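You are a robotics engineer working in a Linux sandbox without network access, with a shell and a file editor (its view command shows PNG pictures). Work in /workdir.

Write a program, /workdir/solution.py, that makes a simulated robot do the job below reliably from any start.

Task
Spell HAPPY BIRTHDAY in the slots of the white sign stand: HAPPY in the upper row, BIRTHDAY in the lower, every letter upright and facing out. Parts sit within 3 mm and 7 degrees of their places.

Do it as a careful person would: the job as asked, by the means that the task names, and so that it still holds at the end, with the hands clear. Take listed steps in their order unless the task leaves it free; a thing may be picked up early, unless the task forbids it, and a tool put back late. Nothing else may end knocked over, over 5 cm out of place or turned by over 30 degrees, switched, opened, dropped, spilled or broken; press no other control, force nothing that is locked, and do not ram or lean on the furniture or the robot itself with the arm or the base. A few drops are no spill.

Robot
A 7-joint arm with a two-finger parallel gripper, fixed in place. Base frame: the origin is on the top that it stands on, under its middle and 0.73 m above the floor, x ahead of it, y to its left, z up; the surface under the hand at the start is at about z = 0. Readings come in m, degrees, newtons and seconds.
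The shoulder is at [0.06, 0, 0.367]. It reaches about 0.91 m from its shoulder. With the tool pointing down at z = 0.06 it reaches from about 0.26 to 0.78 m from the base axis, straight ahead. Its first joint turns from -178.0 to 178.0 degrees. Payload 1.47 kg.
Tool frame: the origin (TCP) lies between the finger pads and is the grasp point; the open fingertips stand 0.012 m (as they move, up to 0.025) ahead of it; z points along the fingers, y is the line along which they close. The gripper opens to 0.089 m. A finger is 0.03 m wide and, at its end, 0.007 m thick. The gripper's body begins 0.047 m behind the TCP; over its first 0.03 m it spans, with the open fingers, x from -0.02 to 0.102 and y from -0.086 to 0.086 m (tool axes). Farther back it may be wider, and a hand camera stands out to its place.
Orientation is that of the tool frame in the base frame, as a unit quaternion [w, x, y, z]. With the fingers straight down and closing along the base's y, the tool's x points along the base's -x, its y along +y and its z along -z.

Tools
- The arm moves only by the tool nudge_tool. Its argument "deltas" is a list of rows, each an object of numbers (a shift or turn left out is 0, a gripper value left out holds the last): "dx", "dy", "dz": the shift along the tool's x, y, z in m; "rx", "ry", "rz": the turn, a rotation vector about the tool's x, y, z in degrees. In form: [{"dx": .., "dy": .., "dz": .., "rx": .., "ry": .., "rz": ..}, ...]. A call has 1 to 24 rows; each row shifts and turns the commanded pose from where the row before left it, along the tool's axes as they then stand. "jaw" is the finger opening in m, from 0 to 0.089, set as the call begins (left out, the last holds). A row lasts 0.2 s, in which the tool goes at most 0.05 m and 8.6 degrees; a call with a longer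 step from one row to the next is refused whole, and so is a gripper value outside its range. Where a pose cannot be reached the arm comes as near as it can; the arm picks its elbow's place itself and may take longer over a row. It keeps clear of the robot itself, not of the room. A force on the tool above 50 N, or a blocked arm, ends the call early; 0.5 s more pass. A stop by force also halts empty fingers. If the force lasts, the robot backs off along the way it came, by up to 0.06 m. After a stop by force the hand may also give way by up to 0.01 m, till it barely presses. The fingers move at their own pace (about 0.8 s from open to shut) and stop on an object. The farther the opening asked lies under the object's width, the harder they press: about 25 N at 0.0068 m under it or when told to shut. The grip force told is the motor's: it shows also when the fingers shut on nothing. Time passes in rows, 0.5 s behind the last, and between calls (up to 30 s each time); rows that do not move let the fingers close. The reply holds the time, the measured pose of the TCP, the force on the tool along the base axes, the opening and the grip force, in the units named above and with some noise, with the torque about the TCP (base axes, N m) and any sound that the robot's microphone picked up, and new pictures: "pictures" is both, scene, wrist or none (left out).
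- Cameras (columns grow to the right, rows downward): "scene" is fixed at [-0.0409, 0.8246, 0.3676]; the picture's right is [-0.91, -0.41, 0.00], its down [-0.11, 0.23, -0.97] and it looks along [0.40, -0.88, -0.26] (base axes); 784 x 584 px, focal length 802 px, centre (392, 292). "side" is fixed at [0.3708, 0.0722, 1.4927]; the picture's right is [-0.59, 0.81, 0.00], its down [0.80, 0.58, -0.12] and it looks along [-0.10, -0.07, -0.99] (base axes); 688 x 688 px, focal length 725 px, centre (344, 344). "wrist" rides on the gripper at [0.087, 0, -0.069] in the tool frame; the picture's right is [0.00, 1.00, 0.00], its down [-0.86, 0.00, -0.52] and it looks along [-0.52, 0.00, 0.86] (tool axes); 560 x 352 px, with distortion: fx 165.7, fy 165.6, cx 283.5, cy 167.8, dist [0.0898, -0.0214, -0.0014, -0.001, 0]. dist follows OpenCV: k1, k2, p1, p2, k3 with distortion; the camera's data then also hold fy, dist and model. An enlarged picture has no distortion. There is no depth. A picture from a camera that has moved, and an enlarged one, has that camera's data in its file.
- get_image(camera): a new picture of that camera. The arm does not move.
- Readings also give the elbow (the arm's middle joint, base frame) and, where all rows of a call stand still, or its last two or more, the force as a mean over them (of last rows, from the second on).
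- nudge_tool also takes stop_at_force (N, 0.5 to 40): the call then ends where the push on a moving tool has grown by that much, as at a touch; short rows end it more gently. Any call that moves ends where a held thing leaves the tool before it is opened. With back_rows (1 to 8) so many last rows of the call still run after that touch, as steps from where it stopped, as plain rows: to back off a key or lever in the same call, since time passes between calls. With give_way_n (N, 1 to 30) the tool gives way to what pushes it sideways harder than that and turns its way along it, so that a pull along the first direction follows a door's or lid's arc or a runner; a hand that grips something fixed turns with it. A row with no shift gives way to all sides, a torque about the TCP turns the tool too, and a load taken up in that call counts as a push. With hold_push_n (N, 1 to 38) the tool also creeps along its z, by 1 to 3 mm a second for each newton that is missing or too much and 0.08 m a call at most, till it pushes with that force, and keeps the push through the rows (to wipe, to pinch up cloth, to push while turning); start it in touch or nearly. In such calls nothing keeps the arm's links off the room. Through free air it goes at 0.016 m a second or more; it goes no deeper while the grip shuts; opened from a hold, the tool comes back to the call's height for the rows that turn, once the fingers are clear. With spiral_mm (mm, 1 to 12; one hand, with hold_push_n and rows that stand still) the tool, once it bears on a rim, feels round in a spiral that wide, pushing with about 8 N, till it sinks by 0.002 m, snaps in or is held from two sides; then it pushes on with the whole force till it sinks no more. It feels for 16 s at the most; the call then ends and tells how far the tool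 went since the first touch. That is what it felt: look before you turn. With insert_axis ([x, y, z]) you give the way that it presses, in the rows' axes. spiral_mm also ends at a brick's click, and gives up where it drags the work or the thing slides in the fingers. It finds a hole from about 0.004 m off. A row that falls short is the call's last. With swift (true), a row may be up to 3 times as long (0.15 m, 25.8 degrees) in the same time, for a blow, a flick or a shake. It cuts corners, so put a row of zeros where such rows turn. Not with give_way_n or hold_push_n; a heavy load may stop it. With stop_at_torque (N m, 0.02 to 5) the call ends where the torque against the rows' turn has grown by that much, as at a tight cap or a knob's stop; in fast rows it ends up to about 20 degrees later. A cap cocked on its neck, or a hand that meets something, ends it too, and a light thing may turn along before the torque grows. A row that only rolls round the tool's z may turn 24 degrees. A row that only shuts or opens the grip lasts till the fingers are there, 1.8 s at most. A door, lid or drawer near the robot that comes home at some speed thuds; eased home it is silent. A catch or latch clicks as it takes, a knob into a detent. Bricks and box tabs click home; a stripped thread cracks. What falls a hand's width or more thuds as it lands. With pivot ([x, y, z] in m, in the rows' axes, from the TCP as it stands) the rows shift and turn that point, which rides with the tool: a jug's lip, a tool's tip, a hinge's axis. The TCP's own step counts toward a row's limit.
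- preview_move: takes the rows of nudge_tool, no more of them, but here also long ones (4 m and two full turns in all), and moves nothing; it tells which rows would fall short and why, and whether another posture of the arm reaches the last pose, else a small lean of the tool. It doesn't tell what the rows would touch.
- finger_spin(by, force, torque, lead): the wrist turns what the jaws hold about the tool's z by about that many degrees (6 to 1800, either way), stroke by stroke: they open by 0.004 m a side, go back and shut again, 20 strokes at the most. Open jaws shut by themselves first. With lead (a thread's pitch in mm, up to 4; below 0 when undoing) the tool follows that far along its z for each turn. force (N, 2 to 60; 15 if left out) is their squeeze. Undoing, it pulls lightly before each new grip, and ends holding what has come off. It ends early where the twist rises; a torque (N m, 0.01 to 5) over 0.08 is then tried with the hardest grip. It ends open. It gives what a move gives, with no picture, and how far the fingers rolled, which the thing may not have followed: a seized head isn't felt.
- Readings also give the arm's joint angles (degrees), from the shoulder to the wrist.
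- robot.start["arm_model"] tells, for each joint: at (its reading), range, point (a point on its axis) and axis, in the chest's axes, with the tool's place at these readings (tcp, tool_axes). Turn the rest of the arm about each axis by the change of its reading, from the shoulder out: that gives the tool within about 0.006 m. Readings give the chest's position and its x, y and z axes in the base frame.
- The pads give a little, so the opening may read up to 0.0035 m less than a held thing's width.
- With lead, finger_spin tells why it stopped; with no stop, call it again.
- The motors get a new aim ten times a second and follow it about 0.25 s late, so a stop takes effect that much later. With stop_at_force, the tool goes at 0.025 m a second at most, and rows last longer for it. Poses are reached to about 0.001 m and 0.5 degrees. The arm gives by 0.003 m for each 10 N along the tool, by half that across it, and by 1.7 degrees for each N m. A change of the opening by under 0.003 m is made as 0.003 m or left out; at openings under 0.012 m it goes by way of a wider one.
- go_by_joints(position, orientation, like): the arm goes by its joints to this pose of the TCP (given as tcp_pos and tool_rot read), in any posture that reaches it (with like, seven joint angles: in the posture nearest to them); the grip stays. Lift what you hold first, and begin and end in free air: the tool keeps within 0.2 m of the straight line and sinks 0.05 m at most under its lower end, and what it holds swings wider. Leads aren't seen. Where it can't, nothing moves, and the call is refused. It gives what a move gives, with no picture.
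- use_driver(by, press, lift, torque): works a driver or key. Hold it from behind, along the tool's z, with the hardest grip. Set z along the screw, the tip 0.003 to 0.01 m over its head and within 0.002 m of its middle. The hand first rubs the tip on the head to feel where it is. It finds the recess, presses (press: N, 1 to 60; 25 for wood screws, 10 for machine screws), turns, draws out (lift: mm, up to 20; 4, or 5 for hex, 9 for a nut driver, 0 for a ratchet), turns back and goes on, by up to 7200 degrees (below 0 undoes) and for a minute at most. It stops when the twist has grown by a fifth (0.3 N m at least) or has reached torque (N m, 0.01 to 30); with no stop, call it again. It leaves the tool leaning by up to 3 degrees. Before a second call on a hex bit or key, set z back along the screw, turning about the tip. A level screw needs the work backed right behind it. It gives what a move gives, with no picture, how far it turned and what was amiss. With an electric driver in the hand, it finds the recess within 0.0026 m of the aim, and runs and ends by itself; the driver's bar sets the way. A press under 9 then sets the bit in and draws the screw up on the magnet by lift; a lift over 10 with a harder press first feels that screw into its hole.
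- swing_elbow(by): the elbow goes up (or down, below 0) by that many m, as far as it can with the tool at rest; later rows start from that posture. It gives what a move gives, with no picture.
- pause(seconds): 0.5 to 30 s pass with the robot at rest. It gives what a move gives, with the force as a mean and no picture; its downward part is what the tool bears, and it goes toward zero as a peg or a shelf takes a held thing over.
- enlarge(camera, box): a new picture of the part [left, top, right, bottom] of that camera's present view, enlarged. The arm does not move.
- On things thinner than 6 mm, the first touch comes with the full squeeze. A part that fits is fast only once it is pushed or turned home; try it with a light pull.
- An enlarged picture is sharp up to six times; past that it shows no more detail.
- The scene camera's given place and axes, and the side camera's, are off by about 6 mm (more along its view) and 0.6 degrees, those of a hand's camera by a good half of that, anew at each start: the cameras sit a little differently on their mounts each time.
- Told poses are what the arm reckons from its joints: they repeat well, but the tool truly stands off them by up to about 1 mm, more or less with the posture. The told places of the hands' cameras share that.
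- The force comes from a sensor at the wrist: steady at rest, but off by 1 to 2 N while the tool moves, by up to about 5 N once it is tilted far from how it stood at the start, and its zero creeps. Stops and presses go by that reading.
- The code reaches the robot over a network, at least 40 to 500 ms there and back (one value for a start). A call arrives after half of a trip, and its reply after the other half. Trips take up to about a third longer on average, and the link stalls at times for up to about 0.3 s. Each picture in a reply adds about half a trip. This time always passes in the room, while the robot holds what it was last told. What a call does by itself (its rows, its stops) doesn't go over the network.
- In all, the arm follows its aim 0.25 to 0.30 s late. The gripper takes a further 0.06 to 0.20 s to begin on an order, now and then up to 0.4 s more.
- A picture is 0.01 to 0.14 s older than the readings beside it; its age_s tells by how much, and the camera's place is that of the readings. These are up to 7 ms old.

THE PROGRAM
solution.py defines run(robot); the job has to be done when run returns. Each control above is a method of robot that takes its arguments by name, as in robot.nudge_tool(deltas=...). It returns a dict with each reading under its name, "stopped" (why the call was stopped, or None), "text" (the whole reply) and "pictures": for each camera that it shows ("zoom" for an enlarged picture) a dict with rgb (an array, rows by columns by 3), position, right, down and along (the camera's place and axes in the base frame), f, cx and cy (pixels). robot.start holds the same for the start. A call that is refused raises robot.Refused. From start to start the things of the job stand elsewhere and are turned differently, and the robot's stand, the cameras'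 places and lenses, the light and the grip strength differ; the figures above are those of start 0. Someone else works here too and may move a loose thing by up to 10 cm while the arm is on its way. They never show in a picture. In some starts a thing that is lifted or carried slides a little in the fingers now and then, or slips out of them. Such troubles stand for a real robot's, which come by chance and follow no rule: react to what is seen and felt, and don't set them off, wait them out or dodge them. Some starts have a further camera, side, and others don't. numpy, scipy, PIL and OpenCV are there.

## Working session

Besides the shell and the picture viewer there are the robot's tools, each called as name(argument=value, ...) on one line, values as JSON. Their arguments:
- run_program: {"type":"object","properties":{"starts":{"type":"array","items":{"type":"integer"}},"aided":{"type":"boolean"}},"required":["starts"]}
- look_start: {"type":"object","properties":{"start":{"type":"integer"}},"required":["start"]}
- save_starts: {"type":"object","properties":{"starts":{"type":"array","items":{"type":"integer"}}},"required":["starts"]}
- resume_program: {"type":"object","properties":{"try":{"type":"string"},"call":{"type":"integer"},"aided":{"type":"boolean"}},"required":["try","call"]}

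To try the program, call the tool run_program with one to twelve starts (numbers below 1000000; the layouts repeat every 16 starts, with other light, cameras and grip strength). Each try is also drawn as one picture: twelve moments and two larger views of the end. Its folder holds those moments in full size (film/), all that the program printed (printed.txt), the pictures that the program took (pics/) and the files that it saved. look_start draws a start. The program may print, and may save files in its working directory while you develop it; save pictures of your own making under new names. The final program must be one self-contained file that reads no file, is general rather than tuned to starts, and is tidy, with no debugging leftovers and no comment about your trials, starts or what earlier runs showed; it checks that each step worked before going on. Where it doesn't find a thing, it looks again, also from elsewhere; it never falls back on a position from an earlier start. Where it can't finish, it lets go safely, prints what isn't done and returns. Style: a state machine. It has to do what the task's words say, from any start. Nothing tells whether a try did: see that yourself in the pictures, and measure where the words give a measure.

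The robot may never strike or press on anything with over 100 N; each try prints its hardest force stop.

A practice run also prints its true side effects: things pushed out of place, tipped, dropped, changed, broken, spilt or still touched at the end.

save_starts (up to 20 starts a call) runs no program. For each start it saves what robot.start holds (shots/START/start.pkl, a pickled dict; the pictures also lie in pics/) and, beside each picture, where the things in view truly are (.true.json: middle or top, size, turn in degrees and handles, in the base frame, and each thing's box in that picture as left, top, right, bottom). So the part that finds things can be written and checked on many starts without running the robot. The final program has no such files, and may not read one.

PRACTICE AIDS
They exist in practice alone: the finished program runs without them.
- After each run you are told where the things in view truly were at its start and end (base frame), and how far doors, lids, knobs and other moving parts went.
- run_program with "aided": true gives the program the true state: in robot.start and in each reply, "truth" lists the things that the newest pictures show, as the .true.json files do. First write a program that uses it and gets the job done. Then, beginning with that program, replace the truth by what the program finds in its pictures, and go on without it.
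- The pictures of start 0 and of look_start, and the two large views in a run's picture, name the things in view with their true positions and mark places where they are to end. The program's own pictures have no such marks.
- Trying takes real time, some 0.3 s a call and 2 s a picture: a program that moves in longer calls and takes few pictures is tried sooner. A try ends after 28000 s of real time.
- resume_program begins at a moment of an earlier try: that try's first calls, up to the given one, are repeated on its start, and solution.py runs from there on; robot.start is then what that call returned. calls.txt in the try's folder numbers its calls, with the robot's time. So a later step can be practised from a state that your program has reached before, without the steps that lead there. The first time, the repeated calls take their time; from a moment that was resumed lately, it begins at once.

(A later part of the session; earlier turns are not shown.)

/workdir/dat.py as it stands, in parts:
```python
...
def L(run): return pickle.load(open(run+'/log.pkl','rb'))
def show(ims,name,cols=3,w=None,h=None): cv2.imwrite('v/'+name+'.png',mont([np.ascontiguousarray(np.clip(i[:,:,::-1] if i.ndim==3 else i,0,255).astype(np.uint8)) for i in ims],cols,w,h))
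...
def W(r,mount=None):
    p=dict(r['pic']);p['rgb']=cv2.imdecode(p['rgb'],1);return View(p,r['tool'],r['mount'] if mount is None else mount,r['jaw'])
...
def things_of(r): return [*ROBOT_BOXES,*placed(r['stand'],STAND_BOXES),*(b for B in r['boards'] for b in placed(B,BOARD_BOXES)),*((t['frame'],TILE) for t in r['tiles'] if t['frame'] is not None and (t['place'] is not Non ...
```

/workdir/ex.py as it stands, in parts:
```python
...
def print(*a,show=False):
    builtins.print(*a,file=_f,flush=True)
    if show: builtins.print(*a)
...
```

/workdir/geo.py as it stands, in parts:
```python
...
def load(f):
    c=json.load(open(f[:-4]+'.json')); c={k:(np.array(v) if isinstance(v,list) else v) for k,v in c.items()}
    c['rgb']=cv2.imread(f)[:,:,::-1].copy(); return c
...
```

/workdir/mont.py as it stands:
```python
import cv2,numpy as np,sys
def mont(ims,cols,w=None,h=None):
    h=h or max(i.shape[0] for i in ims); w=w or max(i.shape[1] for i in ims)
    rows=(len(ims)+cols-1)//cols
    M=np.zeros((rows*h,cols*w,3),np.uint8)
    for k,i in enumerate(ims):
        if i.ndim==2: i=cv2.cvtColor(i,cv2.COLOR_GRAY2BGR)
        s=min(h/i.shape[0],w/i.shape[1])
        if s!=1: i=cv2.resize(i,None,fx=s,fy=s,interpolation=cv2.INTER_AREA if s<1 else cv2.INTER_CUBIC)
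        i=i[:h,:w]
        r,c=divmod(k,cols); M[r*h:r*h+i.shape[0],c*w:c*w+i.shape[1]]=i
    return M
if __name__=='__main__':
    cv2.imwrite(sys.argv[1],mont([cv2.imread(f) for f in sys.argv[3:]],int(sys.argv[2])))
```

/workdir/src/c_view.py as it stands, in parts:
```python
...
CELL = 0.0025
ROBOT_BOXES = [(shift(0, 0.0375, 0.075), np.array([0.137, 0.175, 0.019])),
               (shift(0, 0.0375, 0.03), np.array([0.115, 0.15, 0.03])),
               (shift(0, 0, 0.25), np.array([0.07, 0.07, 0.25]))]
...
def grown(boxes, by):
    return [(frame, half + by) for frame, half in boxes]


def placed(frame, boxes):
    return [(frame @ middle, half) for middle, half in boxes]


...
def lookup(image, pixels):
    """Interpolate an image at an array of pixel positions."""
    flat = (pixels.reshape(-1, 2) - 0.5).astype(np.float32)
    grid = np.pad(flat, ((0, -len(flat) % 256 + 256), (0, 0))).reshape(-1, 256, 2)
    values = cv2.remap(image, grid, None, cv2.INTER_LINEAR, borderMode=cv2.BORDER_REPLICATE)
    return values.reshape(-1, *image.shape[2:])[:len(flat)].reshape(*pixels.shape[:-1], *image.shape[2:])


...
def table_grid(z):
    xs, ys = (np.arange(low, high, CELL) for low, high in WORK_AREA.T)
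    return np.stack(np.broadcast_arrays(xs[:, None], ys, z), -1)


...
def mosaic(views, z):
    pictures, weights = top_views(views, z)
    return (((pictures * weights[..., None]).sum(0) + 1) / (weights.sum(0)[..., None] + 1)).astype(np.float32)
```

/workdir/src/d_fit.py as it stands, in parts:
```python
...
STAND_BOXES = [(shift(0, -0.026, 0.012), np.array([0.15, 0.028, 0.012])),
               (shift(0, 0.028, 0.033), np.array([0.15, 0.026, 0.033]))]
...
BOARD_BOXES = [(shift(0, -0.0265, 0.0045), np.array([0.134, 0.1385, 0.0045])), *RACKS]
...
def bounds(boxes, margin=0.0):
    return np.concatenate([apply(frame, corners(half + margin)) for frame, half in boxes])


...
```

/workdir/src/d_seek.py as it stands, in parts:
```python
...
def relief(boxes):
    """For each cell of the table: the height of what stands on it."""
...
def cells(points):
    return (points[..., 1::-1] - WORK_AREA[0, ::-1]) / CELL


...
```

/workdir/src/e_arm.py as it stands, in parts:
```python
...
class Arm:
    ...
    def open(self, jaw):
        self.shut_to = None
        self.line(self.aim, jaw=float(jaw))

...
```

```bash
cd /workdir && cat > /tmp/cl.py <<'E'
from dat import *
D=pickle.load(open('/tmp/mos.pkl','rb'))
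grid=table_grid(0)
def old(d):
    dark=(d['m'][0.06].astype(np.float32).min(-1)<0.83)&(relief(grown(d['boxes'],0.025))==0)
    dark=cv2.dilate(cv2.erode(dark.astype(np.float32),np.ones((9,9))),np.ones((25,25)))
    return cv2.GaussianBlur(dark,(0,0),0.015/CELL)
def new(d,z=0.06,th=0.86,grow=0.025,er=5,dil=29,blur=0.015):
    m=d['m'][z].astype(np.float32)
    dark=(m.min(-1)<th)&(relief(grown(d['boxes'],grow))==0)
    dark=cv2.dilate(cv2.erode(dark.astype(np.float32),np.ones((er,er))),cv2.getStructuringElement(cv2.MORPH_ELLIPSE,(dil,dil)))
    return cv2.GaussianBlur(dark,(0,0),blur/CELL)
def score(f,showit=False):
    lo=[];fp=[];ims=[]
    for d in D:
        c=f(d)
        if d['bag']:
            P=np.array(d['bag'][0]['corners']);m=np.zeros(c.shape,np.uint8);cv2.fillConvexPoly(m,cv2.convexHull(np.rint(cells(P)).astype(np.int32)),1)
            m[grid[...,0]>P[:,0].min()+0.04]=0
            lo.append(c[m>0].min())
        zone=np.zeros(c.shape,np.uint8);P=np.concatenate([bounds(placed(B,BOARD_BOXES)) for B in d['boards']]+[bounds(placed(d['stand'],STAND_BOXES))]);cv2.fillConvexPoly(zone,cv2.convexHull(np.rint(cells(P)).astype(np.int32)),1)
        for t in d['bag']+d['jar']: zone[np.linalg.norm((grid[...,:2]-t['centre'][:2])*[1,.8],axis=-1)<.13]=0
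        fp.append((c[zone>0]>.5).mean()*100)
        if showit:
            im=np.ascontiguousarray(np.clip(d['m'][0.06].astype(np.float32)*150,0,255));cv2.drawContours(im,cv2.findContours((c>.6).astype(np.uint8),cv2.RETR_LIST,cv2.CHAIN_APPROX_NONE)[0],-1,(255,0,0),2)
            if d['bag']: cv2.polylines(im,[cv2.convexHull(np.rint(cells(np.array(d['bag'][0]['corners']))).astype(np.int32))],True,(0,255,0),2)
            ims.append(im[::-1,::-1])
    print('bag',np.sort(lo)[[0,1,2,4,8,len(lo)//2]],'fp',np.sort(fp)[[len(fp)//2,-8,-4,-2,-1]])
    if showit: show(ims[::2],'m',cols=3,w=480,h=232)
E
cat /tmp/cl.py - <<'E' | python3 -
score(old)
for z in (0.06,0.11):
  for th in (0.8,0.86):
    for er in (3,5,7):
      print(z,th,er,end=' ');score(lambda d:new(d,z,th,0.025,er,er+30))
E
```

```text
bag [0.02 0.04 0.07 0.13 0.24 0.55] fp [0.   0.2  0.43 0.88 0.9 ]
0.06 0.8 3 bag [0.52 0.52 0.54 0.57 0.86 0.94] fp [1.37 5.52 7.79 9.05 9.37]
0.06 0.8 5 bag [0.16 0.3  0.41 0.45 0.77 0.92] fp [0.2  1.76 2.53 3.03 6.75]
0.06 0.8 7 bag [0.1  0.12 0.22 0.31 0.6  0.88] fp [0.   0.82 1.35 1.75 2.06]
0.06 0.86 3 bag [0.57 0.64 0.65 0.65 0.88 0.96] fp [ 7.7  10.05 11.35 11.71 11.93]
0.06 0.86 5 bag [0.54 0.57 0.61 0.64 0.88 0.94] fp [ 2.57  5.2   8.72 10.95 10.95]
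0.06 0.86 7 bag [0.39 0.45 0.54 0.59 0.84 0.93] fp [0.66 2.29 2.97 4.23 5.6 ]
0.11 0.8 3 bag [0.36 0.39 0.52 0.55 0.81 0.9 ] fp [ 8.24 11.67 13.7  16.96 19.54]
0.11 0.8 5 bag [0.32 0.34 0.42 0.48 0.58 0.84] fp [ 4.77  9.31 10.43 11.96 15.45]
0.11 0.8 7 bag [0.29 0.29 0.37 0.44 0.52 0.72] fp [ 3.14  8.06  9.09 10.57 14.43]
0.11 0.86 3 bag [0.6  0.64 0.65 0.72 0.87 0.97] fp [16.33 18.25 19.94 22.88 23.55]
0.11 0.86 5 bag [0.51 0.54 0.59 0.64 0.8  0.93] fp [11.57 14.17 15.43 15.57 22.24]
0.11 0.86 7 bag [0.38 0.39 0.51 0.55 0.71 0.9 ] fp [ 6.96 10.98 11.23 14.37 17.14]
```

```bash
cd /workdir && cat /tmp/cl.py - <<'E' | python3 -
score(lambda d:new(d,0.06,0.85,0.025,6,38),True)
E
```

```text
bag [0.53 0.6  0.64 0.67 0.89 0.95] fp [0.93 3.3  4.77 7.5  8.21]
```

View /workdir/v/m.png

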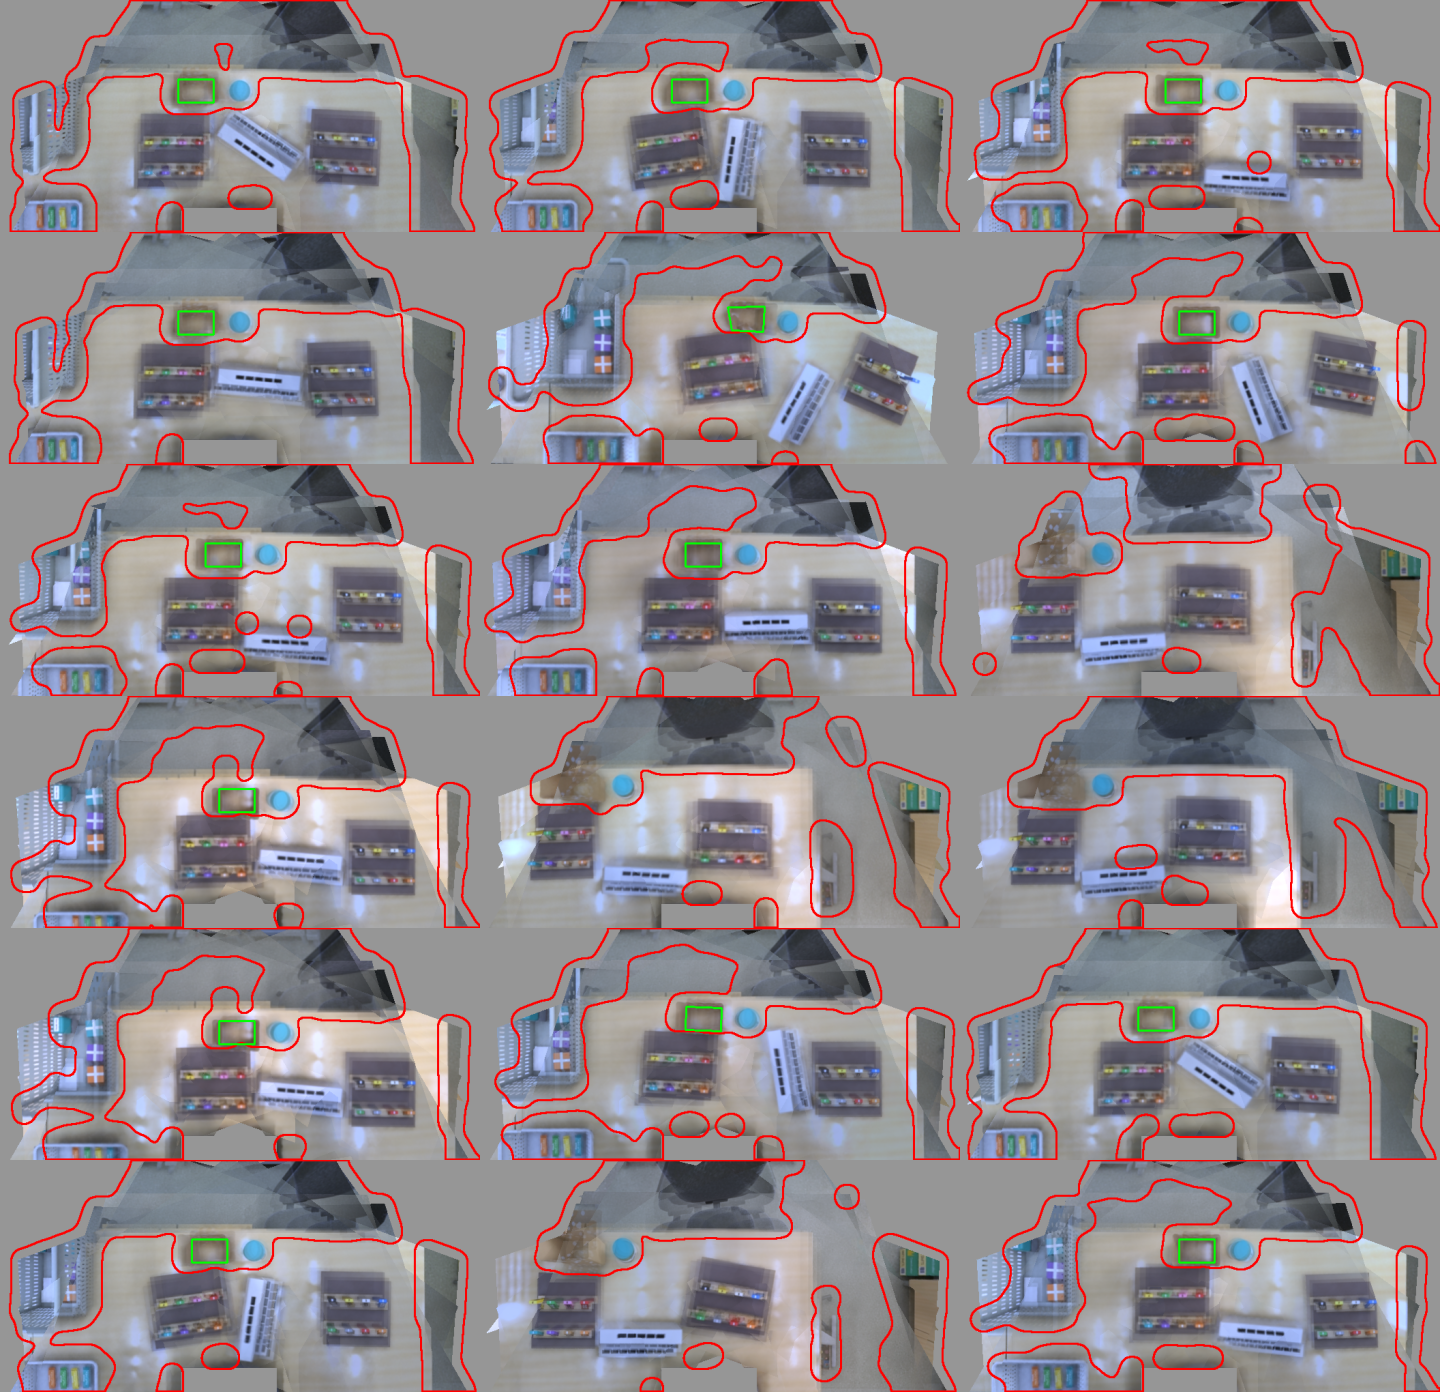

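```bash
cd /workdir && cat /tmp/cl.py - <<'E' | python3 -
def new2(d,th=0.85,area=300,rb=0.065,er=5,dil=33):
    dark=(d['m'][0.06].astype(np.float32).min(-1)<th)&(relief(grown(d['boxes'],0.025)+grown(ROBOT_BOXES,rb))==0)
    dark=cv2.morphologyEx(dark.astype(np.uint8),cv2.MORPH_OPEN,np.ones((er,er)))
    _,lab,st,_=cv2.connectedComponentsWithStats(dark)
    dark=dark*(st[lab,4]>area)
    dark=cv2.dilate(dark.astype(np.float32),cv2.getStructuringElement(cv2.MORPH_ELLIPSE,(dil,dil)))
    return cv2.GaussianBlur(dark,(0,0),0.015/CELL)
for th in (0.83,0.85,0.87):
  for area in (200,350):
    for er in (5,7):
      print(th,area,er,end=' ');score(lambda d:new2(d,th,area,er=er))
score(lambda d:new2(d,0.85,300),True)
E
```

```text
0.83 200 5 bag [0.59 0.64 0.67 0.7  0.88 0.96] fp [0.   1.1  1.17 1.29 1.4 ]
0.83 200 7 bag [0.28 0.51 0.65 0.67 0.88 0.96] fp [0.   0.92 1.09 1.29 1.39]
0.83 350 5 bag [0.01 0.02 0.64 0.7  0.88 0.96] fp [0.   1.1  1.17 1.29 1.4 ]
0.83 350 7 bag [0.   0.01 0.15 0.51 0.7  0.96] fp [0.   0.78 1.09 1.29 1.39]
0.85 200 5 bag [0.65 0.7  0.72 0.72 0.91 0.96] fp [0.   1.14 1.25 1.42 8.03]
0.85 200 7 bag [0.55 0.61 0.68 0.7  0.88 0.96] fp [0.   1.02 1.14 1.3  1.4 ]
0.85 350 5 bag [0.02 0.02 0.65 0.72 0.91 0.96] fp [0.   1.14 1.25 1.31 1.42]
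0.85 350 7 bag [0.01 0.01 0.61 0.7  0.88 0.96] fp [0.   1.02 1.14 1.3  1.4 ]
0.87 200 5 bag [0.65 0.72 0.73 0.74 0.91 0.97] fp [0.   1.21 1.35 7.15 8.27]
0.87 200 7 bag [0.59 0.62 0.72 0.73 0.91 0.97] fp [0.   1.04 1.21 1.33 1.42]
0.87 350 5 bag [0.02 0.03 0.65 0.73 0.91 0.97] fp [0.   1.18 1.32 1.45 8.27]
0.87 350 7 bag [0.01 0.03 0.62 0.73 0.91 0.97] fp [0.   1.04 1.21 1.33 1.42]
bag [0.02 0.02 0.65 0.72 0.91 0.96] fp [0.   1.14 1.25 1.42 8.03]
```

View /workdir/v/m.png

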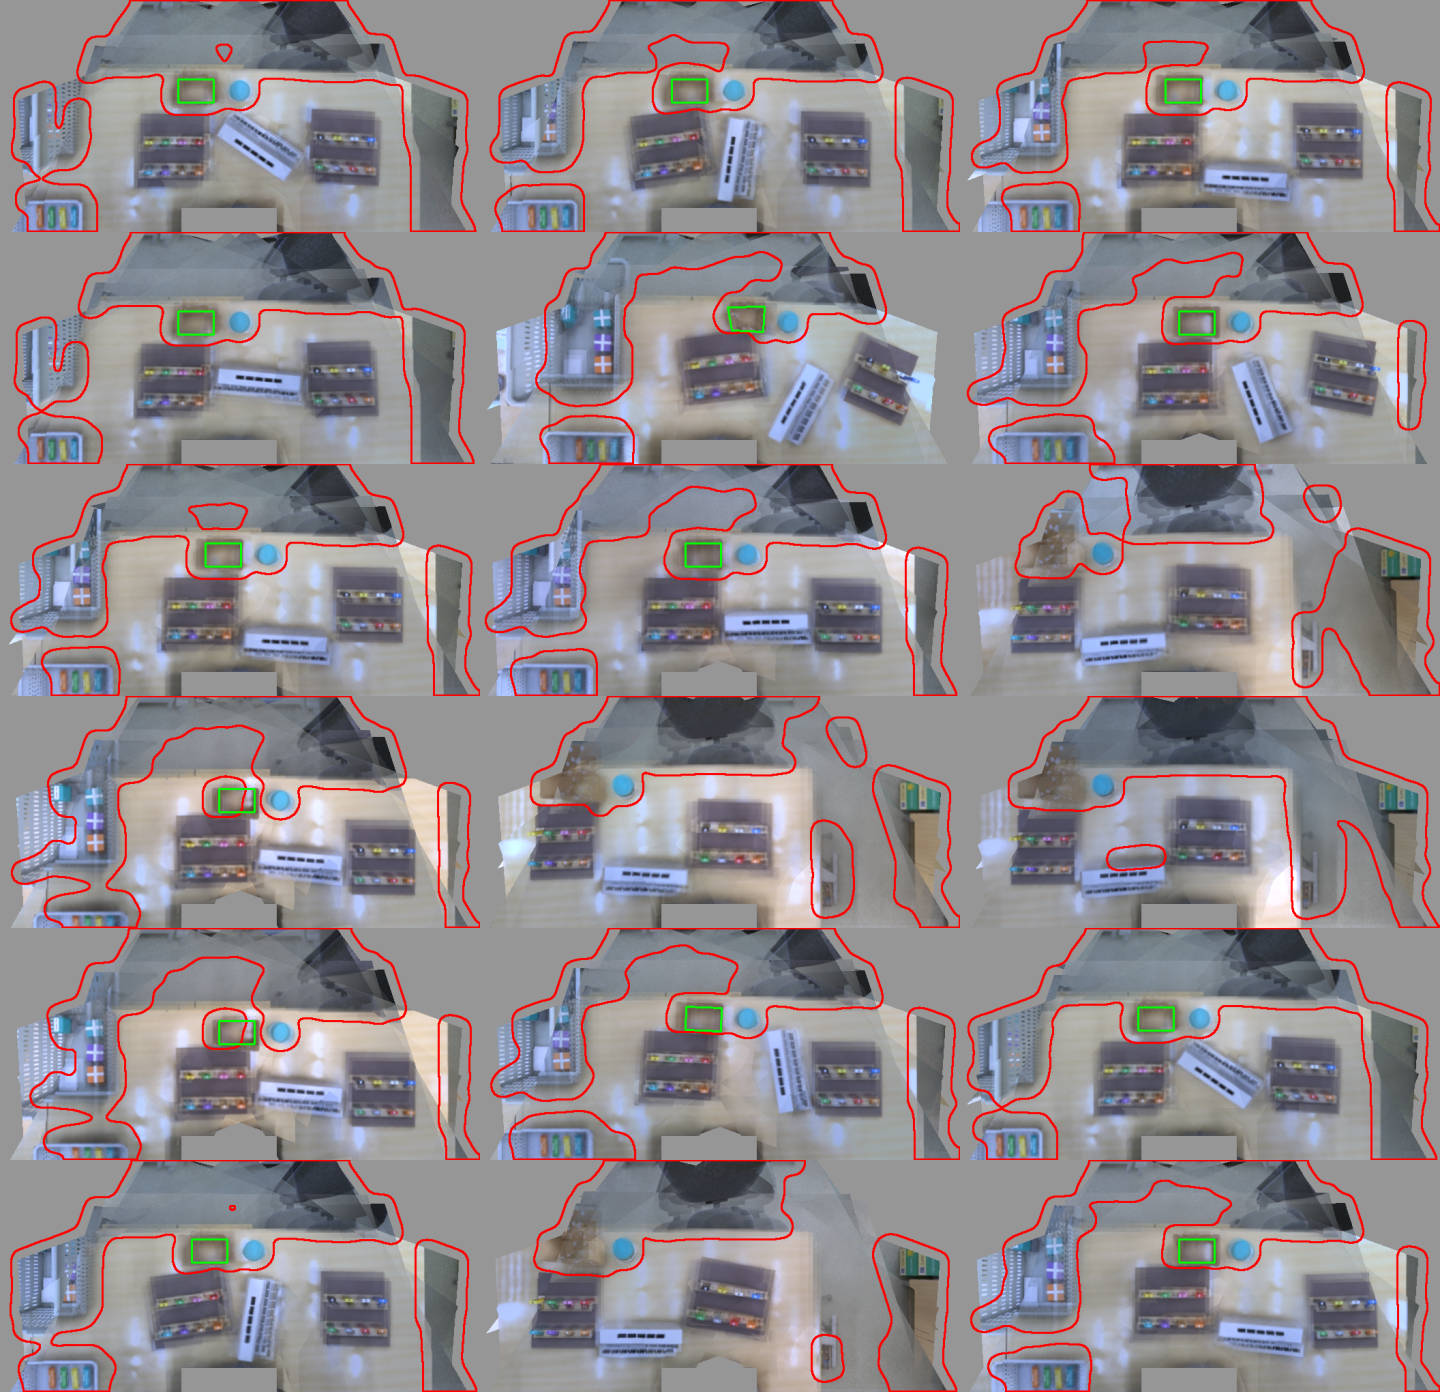

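```bash
cd /workdir && cat > /tmp/prep2.py <<'E'
from dat import *
from multiprocessing import Pool
cv2.setNumThreads(1)
def one(run):
    out=[];log=L(run);i=0
    while i<len(log)-10:
        if log[i]['tag']=='search' and all(r['tag']=='search' and r['tool'][2,3]>.28 for r in log[i:i+9]):
            r=log[i+8];nxt=[q for q in log[i:] if q['tag']=='pick' and q['place']==r['place']]
            if nxt:
                t=[t for t in nxt[0]['tiles'] if t['place']==r['place']][0]
                out.append(dict(run=run,i=i,m={0.06:mosaic([W(q) for q in log[i:i+9]],0.06).astype(np.float16)},boxes=things_of(r),tile=t['last']))
            i+=9
        else: i+=1
    return out
runs=sorted(glob.glob('runs/030_*'))[:6]
with Pool(2) as p: out=sum(p.map(one,runs),[])
pickle.dump(out,open('/tmp/mos2.pkl','wb'));print(len(out))
E
time python3 - < /tmp/prep2.py; cat /tmp/cl.py - <<'E' | python3 -
D2=pickle.load(open('/tmp/mos2.pkl','rb'))
def new2(d,th=0.84,area=160,rb=0.065,er=5,dil=33):
    dark=(d['m'][0.06].astype(np.float32).min(-1)<th)&(relief(grown(d['boxes'],0.025)+grown(ROBOT_BOXES,rb))==0)
    dark=cv2.morphologyEx(dark.astype(np.uint8),cv2.MORPH_OPEN,np.ones((er,er)))
    _,lab,st,_=cv2.connectedComponentsWithStats(dark)
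    dark=dark*(st[lab,4]>area)
    dark=cv2.dilate(dark.astype(np.float32),cv2.getStructuringElement(cv2.MORPH_ELLIPSE,(dil,dil)))
    return cv2.GaussianBlur(dark,(0,0),0.015/CELL)
score(new2)
for d in D2:
    p=cells(d['tile'][None,:3,3]);print(d['run'][5:],d['i'],d['tile'][:3,3]*1000,[lookup(f(d),p)[0].round(2) for f in (old,new2,lambda d:new2(d,area=250))])
E
```

```text
28
bag [0.65 0.69 0.7  0.71 0.88 0.96] fp [0.   1.13 1.3  5.7  5.93]
030_start64 42 [ 400.19 -205.68    6.08] [np.float32(0.0), np.float32(0.0), np.float32(0.0)]
030_start64 84 [459.35 110.39  15.25] [np.float32(0.0), np.float32(0.14), np.float32(0.14)]
030_start64 126 [528.38  53.38   5.98] [np.float32(0.97), np.float32(1.0), np.float32(1.0)]
030_start64 146 [528.53  53.34   6.22] [np.float32(0.96), np.float32(1.0), np.float32(1.0)]
030_start64 170 [528.47  53.14   6.25] [np.float32(0.79), np.float32(1.0), np.float32(1.0)]
030_start64 216 [ 247.7  -455.36   21.77] [np.float32(0.0), np.float32(0.0), np.float32(0.0)]
030_start65 34 [511.94 177.76  20.24] [np.float32(0.0), np.float32(0.0), np.float32(0.0)]
030_start65 76 [524.87  75.9   14.45] [np.float32(0.0), np.float32(0.0), np.float32(0.0)]
030_start65 121 [ 136.64 -246.11   22.75] [np.float32(0.0), np.float32(0.0), np.float32(0.0)]
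030_start65 166 [393.11 -56.27   5.79] [np.float32(0.0), np.float32(0.0), np.float32(0.0)]
030_start66 51 [ 315.57 -100.15   36.53] [np.float32(0.0), np.float32(0.0), np.float32(0.0)]
030_start66 100 [216.58  31.45  10.46] [np.float32(0.0), np.float32(0.0), np.float32(0.0)]
030_start66 155 [ 349.02 -222.78   26.21] [np.float32(0.86), np.float32(0.0), np.float32(0.0)]
030_start66 183 [ 322.37 -192.86   14.18] [np.float32(0.9), np.float32(0.99), np.float32(0.0)]
030_start68 114 [441.02 -57.99   6.41] [np.float32(0.0), np.float32(0.0), np.float32(0.0)]
030_start68 143 [440.86 211.53  15.26] [np.float32(0.0), np.float32(0.0), np.float32(0.0)]
030_start68 190 [ 228.56 -148.21   91.93] [np.float32(0.0), np.float32(0.0), np.float32(0.0)]
030_start68 214 [ 306.83 -194.26    6.03] [np.float32(0.97), np.float32(1.0), np.float32(1.0)]
030_start68 268 [329.71 204.09  15.18] [np.float32(0.0), np.float32(0.0), np.float32(0.0)]
030_start69 22 [193.19 306.43  49.87] [np.float32(0.0), np.float32(0.0), np.float32(0.0)]
030_start69 62 [359.1  -49.41  15.12] [np.float32(0.0), np.float32(0.0), np.float32(0.0)]
030_start69 104 [145.47 284.69  17.69] [np.float32(0.0), np.float32(0.0), np.float32(0.0)]
030_start69 155 [452.56 215.16   5.83] [np.float32(0.0), np.float32(0.0), np.float32(0.0)]
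030_start69 194 [303.21 160.79  13.97] [np.float32(0.88), np.float32(0.99), np.float32(0.99)]
030_start70 22 [308.45 110.87  22.64] [np.float32(0.0), np.float32(0.0), np.float32(0.0)]
030_start70 106 [ 388.31 -414.86   24.88] [np.float32(0.0), np.float32(0.0), np.float32(0.0)]
030_start70 150 [ 346.33 -408.83   15.17] [np.float32(0.0), np.float32(0.0), np.float32(0.0)]
030_start70 203 [320.7  -32.3   37.94] [np.float32(0.0), np.float32(0.0), np.float32(0.0)]
real	1m43.543s
user	3m18.749s
sys	0m2.109s
```

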